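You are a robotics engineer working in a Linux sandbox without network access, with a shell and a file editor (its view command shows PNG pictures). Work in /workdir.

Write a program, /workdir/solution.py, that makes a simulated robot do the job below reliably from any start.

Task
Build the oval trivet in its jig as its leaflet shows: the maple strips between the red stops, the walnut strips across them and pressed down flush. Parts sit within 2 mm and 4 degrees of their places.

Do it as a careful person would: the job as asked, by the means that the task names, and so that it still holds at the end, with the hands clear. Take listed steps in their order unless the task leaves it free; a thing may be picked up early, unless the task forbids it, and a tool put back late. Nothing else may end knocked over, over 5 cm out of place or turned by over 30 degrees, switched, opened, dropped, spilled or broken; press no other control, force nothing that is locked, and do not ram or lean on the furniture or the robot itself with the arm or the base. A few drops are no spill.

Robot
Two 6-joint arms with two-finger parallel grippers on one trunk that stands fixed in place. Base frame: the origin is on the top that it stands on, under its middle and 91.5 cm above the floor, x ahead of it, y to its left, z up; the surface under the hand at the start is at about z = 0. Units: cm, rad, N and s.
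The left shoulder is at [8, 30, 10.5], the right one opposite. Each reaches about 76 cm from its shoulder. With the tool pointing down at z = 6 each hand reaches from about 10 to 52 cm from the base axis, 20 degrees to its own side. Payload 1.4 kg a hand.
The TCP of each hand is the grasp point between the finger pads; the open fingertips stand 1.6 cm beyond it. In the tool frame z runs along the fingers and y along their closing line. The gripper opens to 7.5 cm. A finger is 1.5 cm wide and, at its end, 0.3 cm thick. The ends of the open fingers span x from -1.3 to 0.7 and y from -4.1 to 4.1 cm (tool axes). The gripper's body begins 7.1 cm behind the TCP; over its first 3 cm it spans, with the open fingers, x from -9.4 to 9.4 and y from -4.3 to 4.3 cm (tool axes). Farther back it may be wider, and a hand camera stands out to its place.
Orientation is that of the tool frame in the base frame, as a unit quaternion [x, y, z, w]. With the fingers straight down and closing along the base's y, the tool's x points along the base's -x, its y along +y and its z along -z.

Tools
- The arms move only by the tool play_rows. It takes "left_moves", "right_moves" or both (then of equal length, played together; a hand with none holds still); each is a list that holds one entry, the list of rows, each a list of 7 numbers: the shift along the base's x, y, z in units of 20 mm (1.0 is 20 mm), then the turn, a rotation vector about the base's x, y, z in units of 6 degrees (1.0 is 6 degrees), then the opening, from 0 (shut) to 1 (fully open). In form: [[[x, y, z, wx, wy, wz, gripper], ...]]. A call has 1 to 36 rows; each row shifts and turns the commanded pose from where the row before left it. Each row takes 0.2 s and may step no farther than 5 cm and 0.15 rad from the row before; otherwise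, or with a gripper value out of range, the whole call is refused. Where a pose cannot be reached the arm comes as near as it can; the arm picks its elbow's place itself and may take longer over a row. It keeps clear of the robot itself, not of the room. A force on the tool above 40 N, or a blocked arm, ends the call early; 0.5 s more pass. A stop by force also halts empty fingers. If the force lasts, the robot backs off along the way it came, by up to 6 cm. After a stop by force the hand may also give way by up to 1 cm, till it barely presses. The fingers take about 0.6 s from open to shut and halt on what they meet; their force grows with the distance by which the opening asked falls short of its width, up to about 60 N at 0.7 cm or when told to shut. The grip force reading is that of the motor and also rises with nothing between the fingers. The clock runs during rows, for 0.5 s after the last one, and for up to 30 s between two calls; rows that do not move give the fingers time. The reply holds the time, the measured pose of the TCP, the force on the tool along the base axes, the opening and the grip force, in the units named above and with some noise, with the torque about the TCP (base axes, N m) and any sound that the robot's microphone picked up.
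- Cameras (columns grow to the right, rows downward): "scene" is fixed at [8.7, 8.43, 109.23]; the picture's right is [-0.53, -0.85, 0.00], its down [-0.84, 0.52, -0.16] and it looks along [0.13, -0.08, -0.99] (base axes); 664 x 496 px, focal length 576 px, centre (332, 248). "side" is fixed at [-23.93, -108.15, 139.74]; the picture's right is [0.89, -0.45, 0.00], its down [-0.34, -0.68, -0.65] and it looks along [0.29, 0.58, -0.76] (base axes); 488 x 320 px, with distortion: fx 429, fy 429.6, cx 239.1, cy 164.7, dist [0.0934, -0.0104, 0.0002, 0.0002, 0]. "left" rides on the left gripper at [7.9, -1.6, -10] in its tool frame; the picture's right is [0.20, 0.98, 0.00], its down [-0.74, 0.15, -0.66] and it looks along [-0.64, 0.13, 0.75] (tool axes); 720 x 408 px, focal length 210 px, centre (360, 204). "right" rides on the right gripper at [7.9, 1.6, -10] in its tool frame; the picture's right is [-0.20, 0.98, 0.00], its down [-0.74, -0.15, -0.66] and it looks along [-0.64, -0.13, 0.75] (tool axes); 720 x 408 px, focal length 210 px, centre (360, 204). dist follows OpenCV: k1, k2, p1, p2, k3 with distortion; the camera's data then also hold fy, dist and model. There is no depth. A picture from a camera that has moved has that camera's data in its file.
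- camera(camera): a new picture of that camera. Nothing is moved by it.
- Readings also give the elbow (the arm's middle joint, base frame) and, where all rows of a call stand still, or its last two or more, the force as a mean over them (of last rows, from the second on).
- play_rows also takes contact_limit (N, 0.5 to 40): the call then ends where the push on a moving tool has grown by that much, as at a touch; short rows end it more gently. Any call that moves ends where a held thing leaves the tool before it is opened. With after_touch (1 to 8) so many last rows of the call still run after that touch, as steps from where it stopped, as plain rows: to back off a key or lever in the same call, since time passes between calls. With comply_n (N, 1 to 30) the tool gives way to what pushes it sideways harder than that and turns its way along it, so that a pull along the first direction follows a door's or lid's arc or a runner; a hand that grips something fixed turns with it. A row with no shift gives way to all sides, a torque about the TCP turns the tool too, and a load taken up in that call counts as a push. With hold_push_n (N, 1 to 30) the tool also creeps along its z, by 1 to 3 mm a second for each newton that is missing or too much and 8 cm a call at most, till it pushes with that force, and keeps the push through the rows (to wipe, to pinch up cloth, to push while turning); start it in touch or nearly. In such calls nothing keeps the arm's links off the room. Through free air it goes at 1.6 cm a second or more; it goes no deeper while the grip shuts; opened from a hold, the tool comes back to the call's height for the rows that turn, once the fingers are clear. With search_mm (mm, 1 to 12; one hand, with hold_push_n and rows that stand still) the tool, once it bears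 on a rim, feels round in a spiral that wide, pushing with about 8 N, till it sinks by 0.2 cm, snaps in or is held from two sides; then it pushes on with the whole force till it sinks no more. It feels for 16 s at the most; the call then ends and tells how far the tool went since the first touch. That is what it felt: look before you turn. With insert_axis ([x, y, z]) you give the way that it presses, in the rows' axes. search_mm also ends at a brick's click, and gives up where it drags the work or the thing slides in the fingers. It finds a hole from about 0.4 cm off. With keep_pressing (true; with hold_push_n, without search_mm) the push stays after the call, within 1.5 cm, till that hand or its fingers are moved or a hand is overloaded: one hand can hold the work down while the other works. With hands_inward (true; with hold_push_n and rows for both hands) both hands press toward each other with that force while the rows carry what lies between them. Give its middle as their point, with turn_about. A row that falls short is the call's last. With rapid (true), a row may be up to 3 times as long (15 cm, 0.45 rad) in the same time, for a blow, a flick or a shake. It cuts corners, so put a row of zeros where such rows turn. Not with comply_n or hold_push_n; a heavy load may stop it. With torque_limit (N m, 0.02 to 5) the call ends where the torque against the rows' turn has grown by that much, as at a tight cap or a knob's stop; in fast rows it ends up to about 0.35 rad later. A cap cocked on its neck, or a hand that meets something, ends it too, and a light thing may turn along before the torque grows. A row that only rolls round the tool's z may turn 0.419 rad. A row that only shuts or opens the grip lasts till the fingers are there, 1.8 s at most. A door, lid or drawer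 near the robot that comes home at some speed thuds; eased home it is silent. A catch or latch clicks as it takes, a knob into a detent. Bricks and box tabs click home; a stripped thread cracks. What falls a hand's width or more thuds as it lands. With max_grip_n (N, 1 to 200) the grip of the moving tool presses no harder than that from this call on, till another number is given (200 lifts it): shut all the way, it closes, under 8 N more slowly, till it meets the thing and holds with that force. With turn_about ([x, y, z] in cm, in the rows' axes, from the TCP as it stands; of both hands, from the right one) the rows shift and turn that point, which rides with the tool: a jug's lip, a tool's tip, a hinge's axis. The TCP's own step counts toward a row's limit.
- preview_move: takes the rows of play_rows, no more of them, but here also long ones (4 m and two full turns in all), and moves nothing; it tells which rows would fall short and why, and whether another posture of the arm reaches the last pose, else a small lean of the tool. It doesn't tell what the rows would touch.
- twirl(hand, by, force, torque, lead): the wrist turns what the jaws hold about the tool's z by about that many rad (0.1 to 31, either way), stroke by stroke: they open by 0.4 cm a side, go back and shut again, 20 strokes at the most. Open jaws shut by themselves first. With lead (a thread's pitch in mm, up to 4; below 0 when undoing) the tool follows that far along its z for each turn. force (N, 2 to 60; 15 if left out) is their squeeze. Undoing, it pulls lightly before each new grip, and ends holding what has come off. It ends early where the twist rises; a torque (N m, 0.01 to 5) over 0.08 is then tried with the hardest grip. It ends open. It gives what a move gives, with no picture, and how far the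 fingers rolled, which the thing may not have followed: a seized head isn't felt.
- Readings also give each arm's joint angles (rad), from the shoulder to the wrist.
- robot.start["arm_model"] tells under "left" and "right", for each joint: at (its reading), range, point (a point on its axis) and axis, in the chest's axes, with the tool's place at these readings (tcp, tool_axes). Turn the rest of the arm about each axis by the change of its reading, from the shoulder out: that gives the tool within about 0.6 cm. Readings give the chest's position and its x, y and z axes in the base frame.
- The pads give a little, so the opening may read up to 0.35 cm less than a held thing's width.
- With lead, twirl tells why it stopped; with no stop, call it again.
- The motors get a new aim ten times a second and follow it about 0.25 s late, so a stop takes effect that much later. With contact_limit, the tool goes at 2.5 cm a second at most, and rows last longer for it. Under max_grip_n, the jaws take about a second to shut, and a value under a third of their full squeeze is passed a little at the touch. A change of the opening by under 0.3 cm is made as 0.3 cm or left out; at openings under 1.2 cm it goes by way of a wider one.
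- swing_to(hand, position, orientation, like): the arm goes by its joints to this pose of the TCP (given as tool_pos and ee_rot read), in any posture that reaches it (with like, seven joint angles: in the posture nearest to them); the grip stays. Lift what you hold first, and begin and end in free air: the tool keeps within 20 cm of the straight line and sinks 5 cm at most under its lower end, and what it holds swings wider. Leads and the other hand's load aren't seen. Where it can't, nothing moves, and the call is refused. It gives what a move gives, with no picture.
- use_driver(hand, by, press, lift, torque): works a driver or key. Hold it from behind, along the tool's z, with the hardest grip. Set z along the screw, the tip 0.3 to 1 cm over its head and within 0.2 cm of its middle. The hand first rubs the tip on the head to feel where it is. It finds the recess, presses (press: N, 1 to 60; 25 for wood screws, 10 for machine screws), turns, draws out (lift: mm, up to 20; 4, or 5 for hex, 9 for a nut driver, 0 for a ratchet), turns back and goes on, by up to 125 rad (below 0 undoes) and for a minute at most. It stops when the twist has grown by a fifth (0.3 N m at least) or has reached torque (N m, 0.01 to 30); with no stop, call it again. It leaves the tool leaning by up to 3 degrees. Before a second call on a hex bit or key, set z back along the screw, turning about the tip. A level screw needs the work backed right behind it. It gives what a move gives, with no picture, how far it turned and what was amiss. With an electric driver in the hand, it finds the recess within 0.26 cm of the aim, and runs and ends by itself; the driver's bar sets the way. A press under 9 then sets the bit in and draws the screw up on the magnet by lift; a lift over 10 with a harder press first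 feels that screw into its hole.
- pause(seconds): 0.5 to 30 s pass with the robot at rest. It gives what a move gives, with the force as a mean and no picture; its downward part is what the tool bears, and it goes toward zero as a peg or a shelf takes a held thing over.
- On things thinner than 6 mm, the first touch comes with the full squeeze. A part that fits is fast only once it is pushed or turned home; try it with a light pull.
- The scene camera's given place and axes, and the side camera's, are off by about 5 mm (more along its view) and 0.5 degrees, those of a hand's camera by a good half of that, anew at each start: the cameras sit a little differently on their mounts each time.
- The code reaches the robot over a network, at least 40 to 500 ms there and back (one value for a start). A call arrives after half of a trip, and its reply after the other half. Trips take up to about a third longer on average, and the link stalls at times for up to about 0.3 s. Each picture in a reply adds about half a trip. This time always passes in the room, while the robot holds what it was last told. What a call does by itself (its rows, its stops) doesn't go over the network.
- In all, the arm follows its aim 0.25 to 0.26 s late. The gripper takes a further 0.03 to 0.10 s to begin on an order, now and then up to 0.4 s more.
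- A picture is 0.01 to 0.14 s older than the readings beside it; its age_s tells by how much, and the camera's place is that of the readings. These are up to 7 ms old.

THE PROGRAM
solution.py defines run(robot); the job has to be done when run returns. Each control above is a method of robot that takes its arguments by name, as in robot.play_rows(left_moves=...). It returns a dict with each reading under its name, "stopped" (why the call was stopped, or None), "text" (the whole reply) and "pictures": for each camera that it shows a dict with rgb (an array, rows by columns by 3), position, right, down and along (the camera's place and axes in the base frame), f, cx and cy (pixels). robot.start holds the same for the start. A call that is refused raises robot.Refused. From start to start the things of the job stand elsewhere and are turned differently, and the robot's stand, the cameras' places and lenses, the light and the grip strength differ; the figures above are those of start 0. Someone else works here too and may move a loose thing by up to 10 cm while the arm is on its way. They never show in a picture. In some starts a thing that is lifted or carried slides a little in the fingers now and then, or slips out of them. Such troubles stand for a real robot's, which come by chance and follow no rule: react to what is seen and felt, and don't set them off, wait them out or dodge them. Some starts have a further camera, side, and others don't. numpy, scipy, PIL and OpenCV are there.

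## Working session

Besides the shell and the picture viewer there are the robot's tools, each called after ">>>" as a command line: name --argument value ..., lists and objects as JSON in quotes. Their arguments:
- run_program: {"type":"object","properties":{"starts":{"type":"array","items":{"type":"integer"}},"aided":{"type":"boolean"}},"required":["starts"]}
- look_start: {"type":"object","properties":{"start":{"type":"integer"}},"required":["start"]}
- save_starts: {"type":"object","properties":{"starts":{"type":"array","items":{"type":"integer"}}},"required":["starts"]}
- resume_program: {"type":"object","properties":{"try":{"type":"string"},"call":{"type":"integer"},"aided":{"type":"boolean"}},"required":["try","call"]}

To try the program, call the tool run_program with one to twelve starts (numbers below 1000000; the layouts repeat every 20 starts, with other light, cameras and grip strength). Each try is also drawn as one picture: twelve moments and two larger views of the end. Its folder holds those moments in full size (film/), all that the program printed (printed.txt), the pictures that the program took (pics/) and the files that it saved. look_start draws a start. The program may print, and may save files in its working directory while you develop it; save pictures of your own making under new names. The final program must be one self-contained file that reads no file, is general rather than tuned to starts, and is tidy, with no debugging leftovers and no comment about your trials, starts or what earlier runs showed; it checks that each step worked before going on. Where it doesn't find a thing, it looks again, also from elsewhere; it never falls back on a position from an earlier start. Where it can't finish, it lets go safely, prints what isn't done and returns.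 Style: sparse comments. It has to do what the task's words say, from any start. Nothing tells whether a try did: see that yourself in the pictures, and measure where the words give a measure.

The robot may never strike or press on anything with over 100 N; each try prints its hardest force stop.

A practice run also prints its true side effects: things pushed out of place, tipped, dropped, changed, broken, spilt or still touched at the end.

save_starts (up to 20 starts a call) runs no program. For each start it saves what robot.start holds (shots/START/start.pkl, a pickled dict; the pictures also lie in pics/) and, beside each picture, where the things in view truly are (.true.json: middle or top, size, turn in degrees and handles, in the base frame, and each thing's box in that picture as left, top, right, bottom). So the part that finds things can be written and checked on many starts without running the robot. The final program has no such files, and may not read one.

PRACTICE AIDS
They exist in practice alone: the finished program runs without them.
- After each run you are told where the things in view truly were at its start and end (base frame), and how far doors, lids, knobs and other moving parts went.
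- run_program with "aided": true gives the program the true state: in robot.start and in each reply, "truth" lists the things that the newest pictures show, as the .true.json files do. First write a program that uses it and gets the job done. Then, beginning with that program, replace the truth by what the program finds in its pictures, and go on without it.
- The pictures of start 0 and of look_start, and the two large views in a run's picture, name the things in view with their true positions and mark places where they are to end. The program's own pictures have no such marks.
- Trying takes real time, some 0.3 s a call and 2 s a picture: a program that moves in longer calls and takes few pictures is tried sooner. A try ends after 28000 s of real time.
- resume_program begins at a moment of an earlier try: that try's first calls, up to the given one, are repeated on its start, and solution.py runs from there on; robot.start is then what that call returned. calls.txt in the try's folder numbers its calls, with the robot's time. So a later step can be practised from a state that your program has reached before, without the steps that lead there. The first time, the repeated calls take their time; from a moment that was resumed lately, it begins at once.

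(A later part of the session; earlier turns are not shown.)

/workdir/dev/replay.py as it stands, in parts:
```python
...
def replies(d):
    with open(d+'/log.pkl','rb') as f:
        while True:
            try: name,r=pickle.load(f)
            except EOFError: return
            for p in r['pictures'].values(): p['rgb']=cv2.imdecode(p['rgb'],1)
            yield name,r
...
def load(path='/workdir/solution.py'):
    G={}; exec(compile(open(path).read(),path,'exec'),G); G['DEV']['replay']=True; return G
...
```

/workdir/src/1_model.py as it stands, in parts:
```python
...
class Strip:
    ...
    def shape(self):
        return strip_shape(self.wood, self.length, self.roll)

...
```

>>> run_program --starts '[1,3,5,11]' --aided true

```text
start 1: the program ran to its end; ended at 916 s after 411 calls; force stops 0; side effects: none; picture: runs/013_start1/film.png
truly, at the start (base frame, cm): short notched maple strip middle [23.8, 21.0, 2.1], turned 0.0 degrees; medium notched maple strip middle [31.0, 29.8, 2.1], turned 0.0 degrees; long notched maple strip middle [31.0, 12.2, 2.1], turned 0.0 degrees; medium notched maple strip middle [32.0, 16.6, 2.1], turned 0.0 degrees; short notched maple strip middle [36.0, 25.4, 2.1], turned 0.0 degrees; short notched walnut strip middle [23.5, -31.0, 2.1], turned 0.0 degrees; medium notched walnut strip middle [29.0, -22.2, 2.1], turned 0.0 degrees; long notched walnut strip middle [31.1, -45.0, 0.6], turned 178.0 degrees; long notched walnut strip middle [32.5, -26.6, 2.1], turned 0.0 degrees; medium notched walnut strip middle [34.0, -35.4, 2.1], turned 0.0 degrees; short notched walnut strip middle [38.0, -31.0, 2.1], turned 0.0 degrees; trivet leaflet middle [58.1, -25.0, 13.3], turned -90.0 degrees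; featherboard leaflet middle [58.1, 19.0, 13.3], turned -90.0 degrees; grey kit board middle [31.0, -5.0, 0.6], turned -90.0 degrees; trivet jig middle [27.5, -5.0, 2.2], turned -90.0 degrees; ear defenders middle [53.0, -56.6, 4.1], turned -90.0 degrees
truly, at the end (base frame, cm): short notched maple strip middle [34.3, -5.0, 3.5], turned -90.0 degrees; medium notched maple strip middle [24.1, -5.0, 3.5], turned -90.0 degrees; long notched maple strip middle [27.5, -5.0, 3.5], turned -90.0 degrees; medium notched maple strip middle [30.9, -5.0, 3.5], turned -90.0 degrees; short notched maple strip middle [20.7, -5.0, 3.5], turned -90.0 degrees; short notched walnut strip middle [27.5, 3.5, 3.5], turned 0.0 degrees; medium notched walnut strip middle [27.5, 0.1, 3.5], turned -180.0 degrees; long notched walnut strip middle [27.5, -6.7, 3.5], turned -180.0 degrees; long notched walnut strip middle [27.5, -3.3, 3.5], turned 0.0 degrees; medium notched walnut strip middle [27.5, -10.1, 3.5], turned 0.0 degrees; short notched walnut strip middle [27.5, -13.5, 3.5], turned 0.0 degrees; trivet jig middle [27.5, -5.0, 2.2], turned -90.0 degrees; grey kit board middle [31.0, -5.0, 0.6], turned -90.0 degrees; trivet leaflet middle [58.1, -25.0, 13.3], turned -90.0 degrees; featherboard leaflet middle [58.1, 19.0, 13.3], turned -90.0 degrees; ear defenders middle [53.0, -56.6, 4.1], turned -90.0 degrees
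Looking again: stopped in row 11 (right hand): the held thing left the tool; the commanded pose is now the measured one

start 3: the program ran to its end; ended at 784 s after 362 calls; force stops 0; side effects: none; picture: runs/013_start3/film.png
truly, at the start (base frame, cm): short notched maple strip middle [23.8, 21.0, 2.1], turned 0.0 degrees; medium notched maple strip middle [31.0, 29.8, 2.1], turned 0.0 degrees; long notched maple strip middle [31.0, 12.2, 2.1], turned 0.0 degrees; medium notched maple strip middle [32.0, 16.6, 2.1], turned 0.0 degrees; short notched maple strip middle [36.0, 25.4, 2.1], turned 0.0 degrees; short notched walnut strip middle [23.5, -31.0, 2.1], turned 0.0 degrees; medium notched walnut strip middle [29.0, -22.2, 2.1], turned 0.0 degrees; long notched walnut strip middle [31.0, -39.8, 2.1], turned 0.0 degrees; long notched walnut strip middle [32.5, -26.6, 2.1], turned 0.0 degrees; medium notched walnut strip middle [32.0, -34.0, 2.1], turned -179.0 degrees; short notched walnut strip middle [38.0, -31.0, 2.1], turned 0.0 degrees; trivet leaflet middle [58.2, -25.3, 13.3], turned -91.0 degrees; featherboard leaflet middle [58.1, 19.0, 13.3], turned -90.0 degrees; grey kit board middle [31.0, -5.0, 0.6], turned -90.0 degrees; trivet jig middle [27.5, -5.0, 2.2], turned -90.0 degrees; ear defenders middle [53.0, -56.6, 4.1], turned -90.0 degrees
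truly, at the end (base frame, cm): short notched maple strip middle [34.3, -5.0, 3.5], turned -90.0 degrees; medium notched maple strip middle [24.1, -5.0, 3.5], turned -90.0 degrees; long notched maple strip middle [27.5, -5.0, 3.5], turned -90.0 degrees; medium notched maple strip middle [30.9, -5.0, 3.5], turned -90.0 degrees; short notched maple strip middle [20.7, -5.0, 3.5], turned -90.0 degrees; short notched walnut strip middle [27.5, 3.5, 3.5], turned 0.0 degrees; medium notched walnut strip middle [27.5, 0.1, 3.5], turned 0.0 degrees; long notched walnut strip middle [27.5, -6.7, 3.5], turned 0.0 degrees; long notched walnut strip middle [27.5, -3.3, 3.5], turned 0.0 degrees; medium notched walnut strip middle [27.5, -10.1, 3.5], turned -180.0 degrees; short notched walnut strip middle [27.5, -13.5, 3.5], turned 0.0 degrees; trivet jig middle [27.5, -5.0, 2.2], turned -90.0 degrees; grey kit board middle [31.0, -5.0, 0.6], turned -90.0 degrees; trivet leaflet middle [58.2, -25.3, 13.3], turned -91.0 degrees; featherboard leaflet middle [58.1, 19.0, 13.3], turned -90.0 degrees; ear defenders middle [53.0, -56.6, 4.1], turned -90.0 degrees
Looking again: the strip was not found
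Looking again: the strip was not found
Looking again: the strip was not found
Looking again: the strip was not found

start 5: the program ran to its end; ended at 807 s after 375 calls; force stops 0; side effects: none; picture: runs/013_start5/film.png
truly, at the start (base frame, cm): short notched maple strip middle [28.8, 31.0, 2.1], turned 0.0 degrees; medium notched maple strip middle [33.0, 41.2, 2.1], turned 7.0 degrees; long notched maple strip middle [36.0, 22.2, 2.1], turned 0.0 degrees; medium notched maple strip middle [37.0, 26.6, 2.1], turned 0.0 degrees; short notched maple strip middle [41.0, 35.4, 2.1], turned 0.0 degrees; short notched walnut strip middle [28.5, -21.0, 2.1], turned 0.0 degrees; medium notched walnut strip middle [34.0, -12.2, 2.1], turned 0.0 degrees; long notched walnut strip middle [36.0, -29.8, 2.1], turned 0.0 degrees; long notched walnut strip middle [35.7, -16.0, 2.1], turned 176.0 degrees; medium notched walnut strip middle [39.0, -25.4, 2.1], turned 0.0 degrees; short notched walnut strip middle [43.0, -21.0, 2.1], turned 0.0 degrees; featherboard leaflet middle [63.1, 29.0, 13.3], turned -90.0 degrees; ear defenders middle [58.0, -46.6, 4.1], turned -90.0 degrees; trivet leaflet middle [63.1, -15.0, 13.3], turned -90.0 degrees; grey kit board middle [36.0, 5.0, 0.6], turned -90.0 degrees; trivet jig middle [32.5, 5.0, 2.2], turned -90.0 degrees
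truly, at the end (base frame, cm): short notched maple strip middle [39.3, 5.0, 3.5], turned -90.0 degrees; medium notched maple strip middle [29.1, 5.1, 3.5], turned -90.0 degrees; long notched maple strip middle [32.5, 5.0, 3.5], turned -90.0 degrees; medium notched maple strip middle [35.9, 5.0, 3.5], turned -90.0 degrees; short notched maple strip middle [25.7, 5.1, 3.5], turned -90.0 degrees; short notched walnut strip middle [32.5, 13.6, 3.5], turned 0.0 degrees; medium notched walnut strip middle [32.5, 10.1, 3.5], turned 0.0 degrees; long notched walnut strip middle [32.5, 3.3, 3.5], turned 0.0 degrees; long notched walnut strip middle [32.5, 6.7, 3.5], turned 180.0 degrees; medium notched walnut strip middle [32.5, -0.1, 3.5], turned 0.0 degrees; short notched walnut strip middle [32.5, -3.4, 3.5], turned 0.0 degrees; trivet jig middle [32.5, 5.0, 2.2], turned -90.0 degrees; grey kit board middle [36.0, 5.0, 0.6], turned -90.0 degrees; steel bench weight middle [32.0, -59.1, 10.1], turned -90.0 degrees; dowel box lid middle [32.0, -59.1, 6.8], turned -96.0 degrees; ear defenders middle [58.0, -46.6, 4.1], turned -90.0 degrees
Looking again: the strip was not found
Looking again: the strip has moved
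Looking again: the strip won't go in

start 11: the program ran to its end; ended at 644 s after 302 calls; force stops 0; side effects: none; picture: runs/013_start11/film.png
truly, at the start (base frame, cm): short notched maple strip middle [23.8, 21.0, 2.1], turned 0.0 degrees; medium notched maple strip middle [31.0, 29.8, 2.1], turned 0.0 degrees; long notched maple strip middle [31.0, 12.2, 2.1], turned 0.0 degrees; medium notched maple strip middle [32.0, 16.6, 2.1], turned 0.0 degrees; short notched maple strip middle [36.0, 25.4, 2.1], turned 0.0 degrees; short notched walnut strip middle [23.5, -31.0, 2.1], turned 0.0 degrees; medium notched walnut strip middle [29.0, -22.2, 2.1], turned 0.0 degrees; long notched walnut strip middle [31.5, -44.4, 1.9], turned -29.0 degrees; long notched walnut strip middle [32.5, -26.6, 2.1], turned 0.0 degrees; medium notched walnut strip middle [34.0, -35.4, 2.1], turned 0.0 degrees; short notched walnut strip middle [38.0, -31.0, 2.1], turned 0.0 degrees; trivet leaflet middle [58.4, -27.0, 13.3], turned -91.0 degrees; featherboard leaflet middle [58.1, 19.0, 13.3], turned -90.0 degrees; grey kit board middle [31.0, -5.0, 0.6], turned -90.0 degrees; trivet jig middle [27.5, -5.0, 2.2], turned -90.0 degrees; ear defenders middle [53.0, -56.6, 4.1], turned -90.0 degrees
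truly, at the end (base frame, cm): short notched maple strip middle [34.3, -5.0, 3.5], turned -90.0 degrees; medium notched maple strip middle [24.1, -5.0, 3.5], turned -90.0 degrees; long notched maple strip middle [27.5, -5.0, 3.5], turned -90.0 degrees; medium notched maple strip middle [30.9, -5.0, 3.5], turned -90.0 degrees; short notched maple strip middle [20.7, -5.0, 3.5], turned -90.0 degrees; short notched walnut strip middle [27.5, 3.5, 3.5], turned 0.0 degrees; medium notched walnut strip middle [27.5, 0.1, 3.5], turned 0.0 degrees; long notched walnut strip middle [27.5, -6.7, 3.5], turned 0.0 degrees; long notched walnut strip middle [27.5, -3.3, 3.5], turned 0.0 degrees; medium notched walnut strip middle [27.5, -10.1, 3.5], turned 0.0 degrees; short notched walnut strip middle [27.5, -13.5, 3.5], turned 0.0 degrees; trivet jig middle [27.5, -5.0, 2.2], turned -90.0 degrees; grey kit board middle [31.0, -5.0, 0.6], turned -90.0 degrees; trivet leaflet middle [58.4, -27.0, 13.3], turned -91.0 degrees; featherboard leaflet middle [58.1, 19.0, 13.3], turned -90.0 degrees; ear defenders middle [53.0, -56.6, 4.1], turned -90.0 degrees
Looking again: the strip has moved
```

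```bash
cd /workdir && for s in 1 3 5 11; do echo "== $s"; grep -n -E "SETBACK|survey|STOPPED|AUDIT|put down|offered|TEXT" runs/013_start$s/log.txt | cut -c1-330; done
```

```text
== 1
1:  4 survey kit [27.74 -5.01] 0 21.2:[ 3.5 34.8  2.1]@0 21.2:[ 4.8 21.8  2.1]@0 23.8:[ 3.8 17.3  2.1]@0 14.2:[ 8.5 30.5  2.1]@0 14.2:[-3.5 26.   2.1]@0 20.0:[  5.  -21.2   2.1]@0 20.0:[  3.7 -39.8   0.9]@-1 17.2:[  1.5 -17.    2.1]@0 17.2:[  6.5 -30.    2.1]@0 10.6:[ 10.5 -25.7   2.1]@0 10.6:[ -4.  -25.7   2.1]@0
69: 64   offered [0.43, 0.44, 0.39] 0.44 0.86 [-0.12 -0.25 0.09 | 0.1 0.4 -0.3]
76: 72 put down at [27.8 11.   1.8] -180
95: 97   offered [0.81, 0.8, 0.8] 0.81 0.98 [0.00 -0.00 0.00 | 0.0 -0.0 -0.0]
102:105 put down at [27.8 11.   2.1] 0
227:213   offered [0.69, 0.68, 0.66] 0.68 0.9 [0.01 -0.09 -0.20 | -0.2 -0.4 0.1]
234:221 put down at [ 41.8 -11.    2.1] 90
280:262 STOPPED right stopped in row 11 (right hand): the held thing left the tool; the commanded pose is now the measured one []
281:262 SETBACK stopped in row 11 (right hand): the held thing left the tool; the commanded pose is now the measured one
282:269 survey kit [27.7  -4.87] 0 17.2:[  6.6 -30.4   2.1]@-0 17.2:[ -0.2 -17.7   2.1]@-11 10.6:[ 10.6 -25.9   2.1]@-0 10.6:[ -3.9 -25.9   2.1]@-0
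301:283   offered [0.54, 0.56, 0.56] 0.56 0.88 [0.33 0.10 -0.49 | -1.9 -0.1 -0.8]
308:291 put down at [ 41.8 -13.    2.1] -90
== 3
1:  4 survey kit [28.   -5.26] 0 21.2:[ 3.5 34.8  2.1]@0 21.2:[ 4.5 21.5  2.1]@0 14.2:[ 8.5 30.3  2.1]@0 23.8:[ 3.8 17.3  2.1]@0 14.2:[-3.7 26.   2.1]@0 17.2:[  6.  -21.2   2.1]@0 17.2:[  1.7 -17.    2.1]@0 10.6:[ 10.7 -25.7   2.1]@0 10.6:[  7.6 -28.6   2.1]@2
135:109 SETBACK the strip was not found
136:115 survey kit [27.97 -5.31] 0 20.0:[  5.3 -21.2   2.1]@0 17.2:[  1.8 -16.9   2.1]@0 17.2:[  4.9 -34.4   2.1]@0 10.6:[ 10.9 -25.7   2.1]@0 10.6:[  4.9 -28.7   2.1]@0
185:151 SETBACK the strip was not found
186:157 survey kit [28.   -5.18] 0 17.2:[  4.8 -34.6   2.1]@0 17.2:[  1.6 -17.1   2.1]@0 10.6:[ 10.6 -25.8   2.1]@0 10.6:[  4.3 -28.8   2.1]@0
195:160 SETBACK the strip was not found
196:169 survey kit [28.01 -5.17] 0 17.2:[  1.6 -17.1   2.1]@0 17.2:[  4.8 -34.6   2.1]@0 10.6:[ 10.5 -25.8   2.1]@0 10.6:[  7.4 -28.7   2.1]@2
205:172 SETBACK the strip was not found
218:198 survey kit [28.   -5.15] 0 20.0:[  3.6 -34.8   2.1]@0 17.2:[  1.6 -17.1   2.1]@0 17.2:[  4.5 -29.    2.1]@2 10.6:[ 10.6 -26.1   2.1]@0 10.6:[ -3.9 -26.1   2.1]@0
== 5
1:  4 survey kit [32.25  5.51] 0 23.8:[ 3.5 17.   2.1]@0 21.2:[ 0.5 35.8  2.1]@8 21.2:[ 4.5 21.2  2.1]@0 14.2:[ 8.5 30.   2.1]@0 14.2:[-3.7 25.7  2.1]@0 17.2:[  4.7 -34.8   2.1]@0 17.2:[  6.7 -30.3   2.1]@0 10.6:[ 10.7 -26.    2.1]@0
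162:127 SETBACK the strip was not found
163:133 survey kit [32.29  5.45] 0 20.0:[  3.5 -34.7   2.1]@0 17.2:[  6.5 -30.2   2.1]@0 20.0:[  3.2 -21.    2.1]@-3 17.2:[  1.5 -17.2   2.1]@0 10.6:[ 10.7 -26.    2.1]@0 10.6:[ -3.8 -26.    2.1]@0
209:167 SETBACK the strip has moved
210:173 survey kit [32.3   5.56] 0 20.0:[ 10.3 -33.6   2.1]@0 17.2:[  6.5 -30.4   2.1]@0 17.2:[  1.5 -17.3   2.1]@0 10.6:[ 10.5 -26.1   2.1]@0 10.6:[ -4.  -26.1   2.1]@0
387:304 SETBACK the strip won't go in
388:305 put down at [ 32.4 -10.5   2.1] 0
393:319 survey kit [32.4   5.49] 0 10.6:[ 10.5 -26.    2.1]@0 10.6:[ -0.  -16.    2.1]@0
== 11
1:  4 survey kit [28.26 -4.24] 0 21.2:[ 3.5 34.5  2.1]@0 21.2:[ 4.5 21.5  2.1]@0 23.8:[ 3.5 17.2  2.1]@0 14.2:[ 8.5 30.2  2.1]@0 14.2:[-3.8 26.   2.1]@0 20.0:[  3.7 -39.1   1.9]@-27 20.0:[  4.7 -21.3   2.1]@0 17.2:[  1.2 -17.    2.1]@0 17.2:[  6.2 -30.    2.1]@0 10.6:[ 10.2 -25.8   2.1]@0 10.6:[ -4.3 -25.8   2.1]@0
48: 41 SETBACK the strip has moved
49: 47 survey kit [28.18 -4.21] 0 21.2:[ 3.5 34.7  2.1]@-0 21.2:[-2.  18.7  2.1]@-0 14.2:[ 8.5 30.2  2.1]@-0 14.2:[-3.7 25.9  2.1]@-0 20.0:[  3.8 -39.2   1.9]@-27 20.0:[  4.8 -21.3   2.1]@-0 17.2:[  1.3 -17.    2.1]@-0 17.2:[  6.3 -30.    2.1]@-0 10.6:[ 10.3 -25.8   2.1]@-0 10.6:[ -3.9 -25.8   2.1]@-0
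```

```bash
cd /workdir && cat view/ov.py view/raw.py dev/calls.py dev/replay.py; ls runs/013_start3 runs/013_start3/ov | head -150 | tr '\n' ' '
```

```text
import sys,glob; sys.path.insert(0,'/workdir')
from view.mont import mont
import cv2
d=sys.argv[1]; d=glob.glob(f'/workdir/runs/{int(d):03d}_*')[0] if d.isdigit() else d
ims=[]
for n in sys.argv[2:]:
    f=sorted(glob.glob(f'{d}/ov/{int(n):03d}_*'))[0]; im=cv2.imread(f); ims.append(im[:, 130:950] if f.endswith('jpg') else im)
mont(ims,'/workdir/view/r.png',2,1,1)
"""raw.py RUN zoom x0 x1 y0 y1 n..."""
import sys,glob; sys.path.insert(0,'/workdir')
from view.mont import mont
from dev.replay import replies
import cv2,numpy as np
d=glob.glob(f'/workdir/runs/{int(sys.argv[1]):03d}_*')[0]; z=float(sys.argv[2]); x0,x1,y0,y1=map(int,sys.argv[3:7]); want=list(map(int,sys.argv[7:])); ims={}
for n,(name,r) in enumerate(replies(d)):
    if n in want: ims[n]=np.ascontiguousarray(next(iter(r['pictures'].values()))['rgb'][y0:y1,x0:x1,::-1])
    if n>=max(want): break
mont([ims[n] for n in want],'/workdir/view/r.png',max(1,min(len(want),int(1750/((x1-x0)*z)))),z,.85)
import sys,glob; sys.path.insert(0,'/workdir/dev')
from replay import *
d=glob.glob(f'/workdir/runs/{sys.argv[1]}')[0]; want=[]
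for a in sys.argv[2:]:
    lo,_,hi=a.partition('-'); want+=range(int(lo),int(hi or lo)+1)
with open(d+'/log.pkl','rb') as f:
    for n in range(max(want)+1):
        try: name,r=pickle.load(f)
        except EOFError: break
        if n in want and name!='camera':
            print(n,name,r['t'],*[f"| {s[0]} {r[s+'_tool_pos']} w {r[s+'_grip_width']} gf {r[s+'_grasp_force']} F {r[s+'_ft_force']}" for s in('left','right')], r['stopped'] and r['stopped'][:30], [l[:80] for l in r['text'].split('\n') if 'sound' in l])
        elif n in want: print(n,name)
"""python3 dev/replay.py RUN_DIR [upto] [own]: runs solution.py (or the run's own copy) against recorded replies."""
import sys,os,pickle,cv2,numpy as np
def replies(d):
    with open(d+'/log.pkl','rb') as f:
        while True:
            try: name,r=pickle.load(f)
            except EOFError: return
            for p in r['pictures'].values(): p['rgb']=cv2.imdecode(p['rgb'],1)
            yield name,r
class Done(BaseException): pass
class Fake:
    class Refused(Exception): pass
    def __init__(s,d,G,upto=10**9): s.it=replies(d); s.G=G; s.start=next(s.it)[1]; s.upto=upto
    def __getattr__(s,name):
        def call(**kw):
            s.G['DEV']['n']+=1
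            n,r=next(s.it,(None,None))
            if n!=name or s.G['DEV']['n']>s.upto: print('end of replay',s.G['DEV']['n'],n,name); raise Done
            if r.get('truth'): s.G['DEV']['truth']=r['truth']
            return r
        return call
def load(path='/workdir/solution.py'):
    G={}; exec(compile(open(path).read(),path,'exec'),G); G['DEV']['replay']=True; return G
if __name__=='__main__':
    d=os.path.abspath(sys.argv[1]); G=load(d+'/solution.py' if 'own' in sys.argv else '/workdir/solution.py')
    os.makedirs('/workdir/view/rp',exist_ok=True); os.chdir('/workdir/view/rp'); os.system('rm -rf ov')
    try: G['run'](Fake(d,G,int(sys.argv[2]) if len(sys.argv)>2 else 10**9))
    except Done: pass
runs/013_start3: calls.txt film film.png log.pkl log.txt ov pics printed.txt solution.py  runs/013_start3/ov: 004_plan.png 007_left.jpg 009_left.jpg 009_x.jpg 011_left.jpg 013_left.jpg 016_left.jpg 018_left.jpg 020_left.jpg 022_left.jpg 027_left.jpg 027_x.jpg 029_left.jpg 029_x.jpg 031_left.jpg 033_left.jpg 036_left.jpg 038_left.jpg 040_left.jpg 045_left.jpg 045_x.jpg 047_left.jpg 047_x.jpg 049_left.jpg 051_left.jpg 054_left.jpg 056_left.jpg 058_left.jpg 060_left.jpg 065_left.jpg 065_x.jpg 067_left.jpg 067_x.jpg 069_left.jpg 071_left.jpg 074_left.jpg 076_left.jpg 078_left.jpg 080_left.jpg 085_left.jpg 085_x.jpg 087_left.jpg 087_x.jpg 089_left.jpg 091_left.jpg 093_left.jpg 096_left.jpg 098_left.jpg 100_left.jpg 102_left.jpg 107_left.jpg 107_x.jpg 109_left.jpg 109_x.jpg 115_plan.png 118_left.jpg 118_x.jpg 121_right.jpg 123_right.jpg 123_x.jpg 125_right.jpg 127_right.jpg 130_right.jpg 132_right.jpg 134_right.jpg 136_right.jpg 138_right.jpg 140_right.jpg 145_right.jpg 145_x.jpg 147_right.jpg 151_right.jpg 151_x.jpg 157_plan.png 160_right.jpg 160_x.jpg 169_plan.png 172_right.jpg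 172_x.jpg 175_left.jpg 177_left.jpg 179_left.jpg 181_left.jpg 183_left.jpg 185_left.jpg 188_right.jpg 190_right.jpg 192_right.jpg 194_right.jpg 196_right.jpg 198_plan.png 198_right.jpg 200_right.jpg 200_x.jpg 202_right.jpg 202_x.jpg 204_right.jpg 206_right.jpg 209_right.jpg 211_right.jpg 213_right.jpg 215_right.jpg 217_right.jpg 222_right.jpg 222_x.jpg 224_right.jpg 228_right.jpg 228_x.jpg 230_right.jpg 230_x.jpg 232_right.jpg 234_right.jpg 237_right.jpg 239_right.jpg 241_right.jpg 243_right.jpg 245_right.jpg 250_right.jpg 250_x.jpg 252_right.jpg 256_right.jpg 256_x.jpg 258_right.jpg 258_x.jpg 260_right.jpg 262_right.jpg 265_right.jpg 267_right.jpg 269_right.jpg 271_right.jpg 276_right.jpg 276_x.jpg 278_right.jpg 282_right.jpg 282_x.jpg 284_right.jpg 284_x.jpg 286_right.jpg 
```

```bash
cd /workdir && python3 - <<'E'
import cv2,numpy as np,glob
ims=[cv2.imread(f) for f in ['runs/013_start3/ov/004_plan.png','runs/013_start3/ov/115_plan.png','runs/013_start3/ov/198_plan.png','runs/013_start5/ov/004_plan.png']]
print([i.shape for i in ims])
cv2.imwrite('view/r.png',cv2.resize(np.vstack([np.hstack(ims[:2]),np.hstack(ims[2:])]),None,fx=1.8,fy=1.8,interpolation=cv2.INTER_NEAREST))
import sys; sys.path.insert(0,'dev')
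from replay import replies
out=[]
for d in ('runs/013_start3','runs/013_start5'):
    k=[]
    for n,(name,r) in enumerate(replies(d)):
        if name=='camera' and 'scene' in r['pictures']: k.append(r['pictures']['scene']['rgb'][...,::-1])
        if n>5: break
    out.append(np.hstack(k))
w=max(o.shape[1] for o in out)
cv2.imwrite('view/s.png',np.vstack([np.pad(o,((0,0),(0,w-o.shape[1]),(0,0))) for o in out]))
E
```

```text
[(344, 416, 3), (344, 416, 3), (344, 416, 3), (344, 416, 3)]
```

View /workdir/view/r.png

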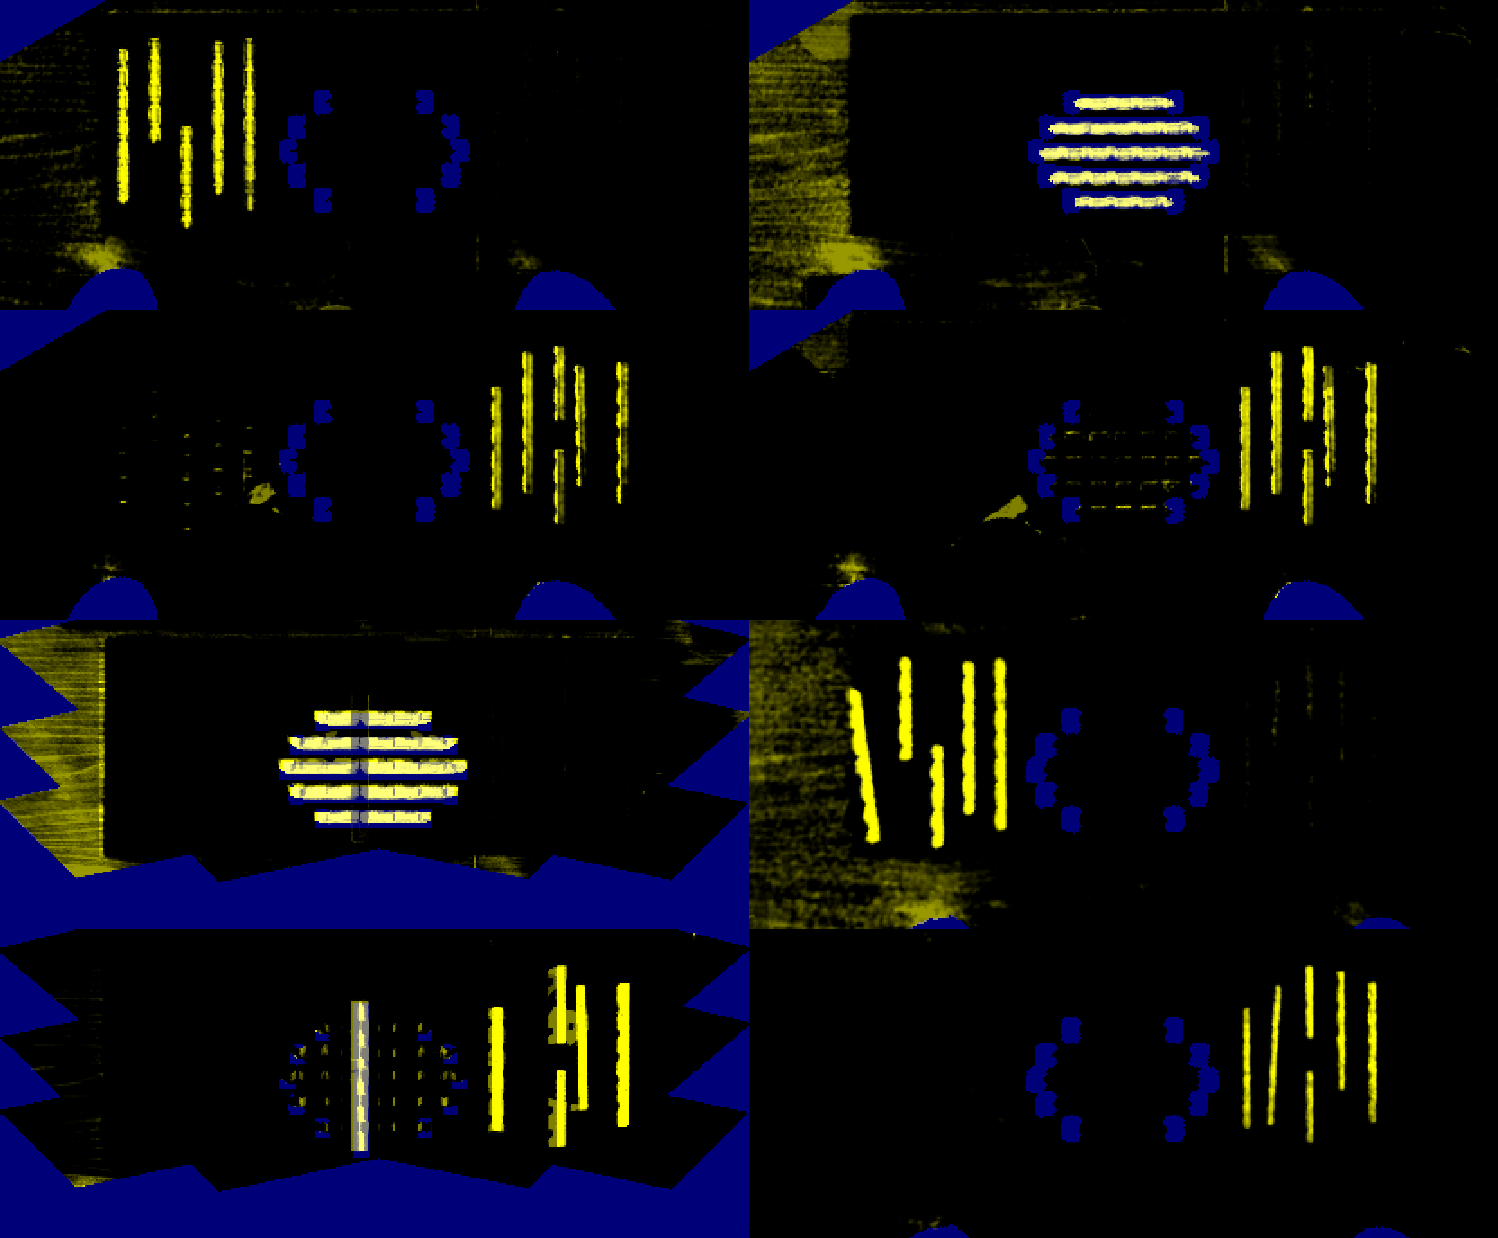

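View /workdir/view/s.png

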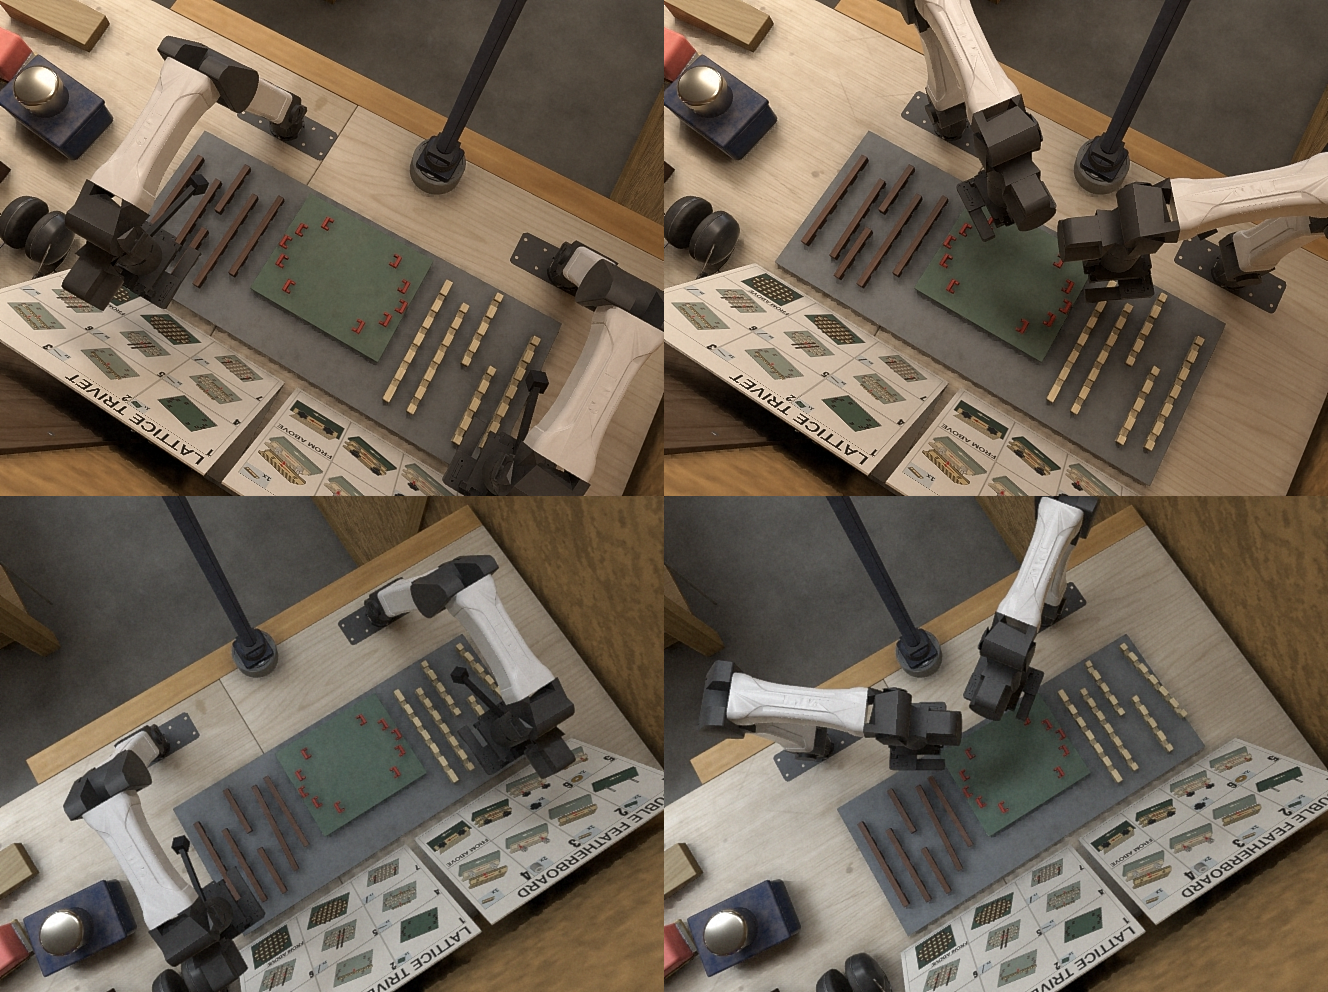

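>>> save_starts --starts '[20,21,22,23,24,25,26,27,28,29,30,31,32,33,34,35,36,37,38,39]'

```text
shots/20: start.pkl, pics/000_scene.true.json, pics/000_right.true.json, pics/000_left.true.json, pics/000_side.true.json
shots/21: start.pkl, pics/000_scene.true.json, pics/000_right.true.json, pics/000_left.true.json, pics/000_side.true.json
shots/22: start.pkl, pics/000_scene.true.json, pics/000_right.true.json, pics/000_left.true.json, pics/000_side.true.json
shots/23: start.pkl, pics/000_scene.true.json, pics/000_right.true.json, pics/000_left.true.json, pics/000_side.true.json
shots/24: start.pkl, pics/000_scene.true.json, pics/000_right.true.json, pics/000_left.true.json, pics/000_side.true.json
shots/25: start.pkl, pics/000_scene.true.json, pics/000_right.true.json, pics/000_left.true.json, pics/000_side.true.json
shots/26: start.pkl, pics/000_scene.true.json, pics/000_right.true.json, pics/000_left.true.json, pics/000_side.true.json
shots/27: start.pkl, pics/000_scene.true.json, pics/000_right.true.json, pics/000_left.true.json, pics/000_side.true.json
shots/28: start.pkl, pics/000_scene.true.json, pics/000_right.true.json, pics/000_left.true.json, pics/000_side.true.json
shots/29: start.pkl, pics/000_scene.true.json, pics/000_right.true.json, pics/000_left.true.json, pics/000_side.true.json
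shots/30: start.pkl, pics/000_scene.true.json, pics/000_right.true.json, pics/000_left.true.json, pics/000_side.true.json
shots/31: start.pkl, pics/000_scene.true.json, pics/000_right.true.json, pics/000_left.true.json, pics/000_side.true.json
shots/32: start.pkl, pics/000_scene.true.json, pics/000_right.true.json, pics/000_left.true.json, pics/000_side.true.json
shots/33: start.pkl, pics/000_scene.true.json, pics/000_right.true.json, pics/000_left.true.json, pics/000_side.true.json
shots/34: start.pkl, pics/000_scene.true.json, pics/000_right.true.json, pics/000_left.true.json, pics/000_side.true.json
shots/35: start.pkl, pics/000_scene.true.json, pics/000_right.true.json, pics/000_left.true.json, pics/000_side.true.json
shots/36: start.pkl, pics/000_scene.true.json, pics/000_right.true.json, pics/000_left.true.json, pics/000_side.true.json
shots/37: start.pkl, pics/000_scene.true.json, pics/000_right.true.json, pics/000_left.true.json, pics/000_side.true.json
shots/38: start.pkl, pics/000_scene.true.json, pics/000_right.true.json, pics/000_left.true.json, pics/000_side.true.json
shots/39: start.pkl, pics/000_scene.true.json, pics/000_right.true.json, pics/000_left.true.json, pics/000_side.true.json
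```

>>> save_starts --starts '[140,241,342,443,544,645,746,847,948,1049,2050,3051,4052,5053,6054,7055,8056,9057,10058,11059]'

```text
shots/140: start.pkl, pics/000_scene.true.json, pics/000_right.true.json, pics/000_left.true.json, pics/000_side.true.json
shots/241: start.pkl, pics/000_scene.true.json, pics/000_right.true.json, pics/000_left.true.json, pics/000_side.true.json
shots/342: start.pkl, pics/000_scene.true.json, pics/000_right.true.json, pics/000_left.true.json, pics/000_side.true.json
shots/443: start.pkl, pics/000_scene.true.json, pics/000_right.true.json, pics/000_left.true.json, pics/000_side.true.json
shots/544: start.pkl, pics/000_scene.true.json, pics/000_right.true.json, pics/000_left.true.json, pics/000_side.true.json
shots/645: start.pkl, pics/000_scene.true.json, pics/000_right.true.json, pics/000_left.true.json, pics/000_side.true.json
shots/746: start.pkl, pics/000_scene.true.json, pics/000_right.true.json, pics/000_left.true.json, pics/000_side.true.json
shots/847: start.pkl, pics/000_scene.true.json, pics/000_right.true.json, pics/000_left.true.json, pics/000_side.true.json
shots/948: start.pkl, pics/000_scene.true.json, pics/000_right.true.json, pics/000_left.true.json, pics/000_side.true.json
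shots/1049: start.pkl, pics/000_scene.true.json, pics/000_right.true.json, pics/000_left.true.json, pics/000_side.true.json
shots/2050: start.pkl, pics/000_scene.true.json, pics/000_right.true.json, pics/000_left.true.json, pics/000_side.true.json
shots/3051: start.pkl, pics/000_scene.true.json, pics/000_right.true.json, pics/000_left.true.json, pics/000_side.true.json
shots/4052: start.pkl, pics/000_scene.true.json, pics/000_right.true.json, pics/000_left.true.json, pics/000_side.true.json
shots/5053: start.pkl, pics/000_scene.true.json, pics/000_right.true.json, pics/000_left.true.json, pics/000_side.true.json
shots/6054: start.pkl, pics/000_scene.true.json, pics/000_right.true.json, pics/000_left.true.json, pics/000_side.true.json
shots/7055: start.pkl, pics/000_scene.true.json, pics/000_right.true.json, pics/000_left.true.json, pics/000_side.true.json
shots/8056: start.pkl, pics/000_scene.true.json, pics/000_right.true.json, pics/000_left.true.json, pics/000_side.true.json
shots/9057: start.pkl, pics/000_scene.true.json, pics/000_right.true.json, pics/000_left.true.json, pics/000_side.true.json
shots/10058: start.pkl, pics/000_scene.true.json, pics/000_right.true.json, pics/000_left.true.json, pics/000_side.true.json
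shots/11059: start.pkl, pics/000_scene.true.json, pics/000_right.true.json, pics/000_left.true.json, pics/000_side.true.json
```

```bash
cd /workdir && python3 - <<'E'
import pickle,glob,json,numpy as np,os
for d in sorted(glob.glob('shots/*'),key=lambda x:int(x.split('/')[1])):
    s=pickle.load(open(d+'/start.pkl','rb')); P=s['pictures']
    tr=json.load(open(d+'/pics/000_scene.true.json')); th=tr['things'] if isinstance(tr,dict) else tr
    jig=[t for t in th if 'jig' in t['name']]
    odd=[f"{t['name'][:1]}{t['name'].split()[2][0]}:{t['centre'][2]}/{t['yaw']:.0f}/{t.get('tilt')}" for t in th if 'strip' in t['name'] and (abs(t['centre'][2]-2.1)>.05 or abs((t['yaw']+90)%180-90)>.6)]
    print(d[6:],*[f"{k[0:2]} {P[k]['rgb'].shape[1]}x{P[k]['rgb'].shape[0]} f{P[k]['f']:.0f}{'D' if 'dist' in P[k] else ''}" for k in ('scene','left','right')],np.round(P['scene']['position']),jig[0]['centre'][:2] if jig else None,odd)
E
```

```text
0 sc 664x496 f576 le 720x408 f210 ri 720x408 f210 [  9.   8. 109.] [27.5, -5.0] ['mm:2.1/168/0']
1 sc 664x496 f540 le 720x408 f210 ri 720x408 f210 [ 29.   9. 107.] [27.5, -5.0] ['lw:0.6/178/90']
2 sc 664x496 f474 le 720x408 f210 ri 720x408 f210 [ 13.   9. 108.] [32.5, -10.0] []
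3 sc 664x496 f586 le 720x408 f210 ri 720x408 f210 [ 51.   6. 105.] [27.5, -5.0] ['mw:2.1/-179/0']
4 sc 664x496 f576 le 720x408 f210 ri 720x408 f210 [ 44.  17. 105.] [27.5, -10.0] []
5 sc 664x496 f495 le 720x408 f210 ri 720x408 f210 [ 42.  -5. 109.] [32.5, 5.0] ['mm:2.1/7/0', 'lw:2.1/176/0']
6 sc 664x496 f627 le 720x408 f210 ri 720x408 f210 [ 57.  -4. 104.] [32.5, 0.0] ['lw:2.1/-171/0']
7 sc 664x496 f679 le 720x408 f210 ri 720x408 f210 [ 46.   5. 108.] [27.5, -5.0] ['mm:2.1/12/0']
8 sc 664x496 f610 le 720x408 f210 ri 720x408 f210 [ 45.  20. 101.] [27.5, -5.0] ['lw:2.1/-167/0']
9 sc 664x496 f570 le 720x408 f210 ri 720x408 f210 [ 12.   7. 109.] [27.5, -5.0] ['mm:2.1/-9/0']
10 sc 664x496 f486 le 720x408 f210 ri 720x408 f210 [ 26.  14. 109.] [27.5, -10.0] []
11 sc 664x496 f681 le 720x408 f210 ri 720x408 f210 [ 39.   2. 108.] [27.5, -5.0] ['lw:1.9/-29/15']
12 sc 664x496 f676 le 720x408 f210 ri 720x408 f210 [ 61.   3. 102.] [32.5, 0.0] ['lw:0.6/178/90']
13 sc 664x496 f585 le 720x408 f210 ri 720x408 f210 [ 12.   7. 108.] [32.5, 0.0] []
14 sc 664x496 f568 le 720x408 f210 ri 720x408 f210 [ 12.   8. 107.] [32.5, -5.0] []
15 sc 664x496 f616 le 720x408 f210 ri 720x408 f210 [ 56.   2. 103.] [27.5, -5.0] []
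16 sc 664x496 f573 le 720x408 f210 ri 720x408 f210 [ 13.   7. 107.] [32.5, -5.0] []
17 sc 664x496 f553 le 720x408 f210 ri 720x408 f210 [ 11.  13. 107.] [27.5, -5.0] []
18 sc 664x496 f544 le 720x408 f210 ri 720x408 f210 [ 13.  10. 108.] [27.5, -5.0] []
19 sc 664x496 f550 le 720x408 f210 ri 720x408 f210 [ 29.   9. 108.] [27.5, -5.0] []
20 sc 664x496 f598 le 720x408 f210 ri 720x408 f210 [ 15.   3. 111.] [27.5, -5.0] ['mm:2.1/168/0']
21 sc 664x496 f575 le 720x408 f210 ri 720x408 f210 [ 19.  17. 106.] [27.5, -5.0] ['lw:0.6/178/90']
22 sc 664x496 f575 le 720x408 f210 ri 720x408 f210 [ 11.  14. 107.] [32.5, -10.0] []
23 sc 664x496 f594 le 720x408 f210 ri 720x408 f210 [ 51.   4. 105.] [27.5, -5.0] ['mw:2.1/-179/0']
24 sc 664x496 f495 le 720x408 f210 ri 720x408 f210 [ 24.   7. 110.] [27.5, -10.0] []
25 sc 664x496 f681 le 720x408 f210 ri 720x408 f210 [  1.   5. 106.] [32.5, 5.0] ['mm:2.1/7/0', 'lw:2.1/176/0']
26 sc 664x496 f681 le 720x408 f210 ri 720x408 f210 [ 53.  -0. 105.] [32.5, 0.0] ['lw:2.1/-171/0']
27 sc 664x496 f657 le 720x408 f210 ri 720x408 f210 [ 40.   7. 109.] [27.5, -5.0] ['mm:2.1/12/0']
28 sc 664x496 f547 le 720x408 f210 ri 720x408 f210 [  9.  10. 106.] [27.5, -5.0] ['lw:2.1/-167/0']
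29 sc 664x496 f566 le 720x408 f210 ri 720x408 f210 [ 45.  19. 105.] [27.5, -5.0] ['mm:2.1/-9/0']
30 sc 664x496 f579 le 720x408 f210 ri 720x408 f210 [ 43.  22. 105.] [27.5, -10.0] []
31 sc 664x496 f602 le 720x408 f210 ri 720x408 f210 [ 16.  -7. 110.] [27.5, -5.0] ['lw:1.9/-29/15']
32 sc 664x496 f596 le 720x408 f210 ri 720x408 f210 [  2.  11. 104.] [32.5, 0.0] ['lw:0.6/178/90']
33 sc 664x496 f676 le 720x408 f210 ri 720x408 f210 [  0.  -9. 105.] [32.5, 0.0] []
34 sc 664x496 f583 le 720x408 f210 ri 720x408 f210 [ 12.   6. 107.] [32.5, -5.0] []
35 sc 664x496 f584 le 720x408 f210 ri 720x408 f210 [  8.   6. 108.] [27.5, -5.0] []
36 sc 664x496 f561 le 720x408 f210 ri 720x408 f210 [ 21.  12. 108.] [32.5, -5.0] []
37 sc 664x496 f534 le 720x408 f210 ri 720x408 f210 [ 16.   7. 109.] [27.5, -5.0] []
38 sc 664x496 f629 le 720x408 f210 ri 720x408 f210 [  9.   1. 108.] [27.5, -5.0] []
39 sc 664x496 f573 le 720x408 f210 ri 720x408 f210 [ 24.  16. 107.] [27.5, -5.0] []
140 sc 664x496 f681 le 720x408 f210 ri 720x408 f210 [ 48.   2. 108.] [27.5, -5.0] ['mm:2.1/168/0']
241 sc 664x496 f553 le 720x408 f210 ri 720x408 f210 [ 24.  11. 107.] [27.5, -5.0] ['lw:0.6/178/90']
342 sc 664x496 f511 le 720x408 f210 ri 720x408 f210 [ 34.   2. 111.] [32.5, -10.0] []
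443 sc 664x496 f541 le 720x408 f210 ri 720x408 f210 [ 30.  15. 107.] [27.5, -5.0] ['mw:2.1/-179/0']
544 sc 664x496 f663 le 720x408 f210 ri 720x408 f210 [ 40. -53. 137.] [27.5, -10.0] []
645 sc 664x496 f563 le 720x408 f210 ri 720x408 f210 [ 27.  -9. 109.] [32.5, 5.0] ['mm:2.1/7/0', 'lw:2.1/176/0']
746 sc 664x496 f679 le 720x408 f210 ri 720x408 f210 [ 35.  -1. 108.] [32.5, 0.0] ['lw:2.1/-171/0']
847 sc 664x496 f555 le 720x408 f210 ri 720x408 f210 [ 19.   7. 111.] [27.5, -5.0] ['mm:2.1/12/0']
948 sc 664x496 f552 le 720x408 f210 ri 720x408 f210 [ 23.  10. 107.] [27.5, -5.0] ['lw:2.1/-167/0']
1049 sc 664x496 f587 le 720x408 f210 ri 720x408 f210 [ 28.   6. 110.] [27.5, -5.0] ['mm:2.1/-9/0']
2050 sc 664x496 f590 le 720x408 f210 ri 720x408 f210 [ 31.  27. 105.] [27.5, -10.0] []
3051 sc 664x496 f681 le 720x408 f210 ri 720x408 f210 [ 36.   1. 109.] [27.5, -5.0] ['lw:1.9/-29/15']
4052 sc 664x496 f625 le 720x408 f210 ri 720x408 f210 [ 28.   5. 108.] [32.5, 0.0] ['lw:0.6/178/90']
5053 sc 664x496 f681 le 720x408 f210 ri 720x408 f210 [ -3.  -7. 104.] [32.5, 0.0] []
6054 sc 664x496 f578 le 720x408 f210 ri 720x408 f210 [  5.  16. 104.] [32.5, -5.0] []
7055 sc 664x496 f625 le 720x408 f210 ri 720x408 f210 [ 44.  10. 106.] [27.5, -5.0] []
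8056 sc 664x496 f561 le 720x408 f210 ri 720x408 f210 [ 12.  12. 106.] [32.5, -5.0] []
9057 sc 664x496 f615 le 720x408 f210 ri 720x408 f210 [ 26.   3. 109.] [27.5, -5.0] []
10058 sc 664x496 f578 le 720x408 f210 ri 720x408 f210 [ 47.   5. 106.] [27.5, -5.0] []
11059 sc 664x496 f548 le 720x408 f210 ri 720x408 f210 [ 26.  13. 108.] [27.5, -5.0] []
```

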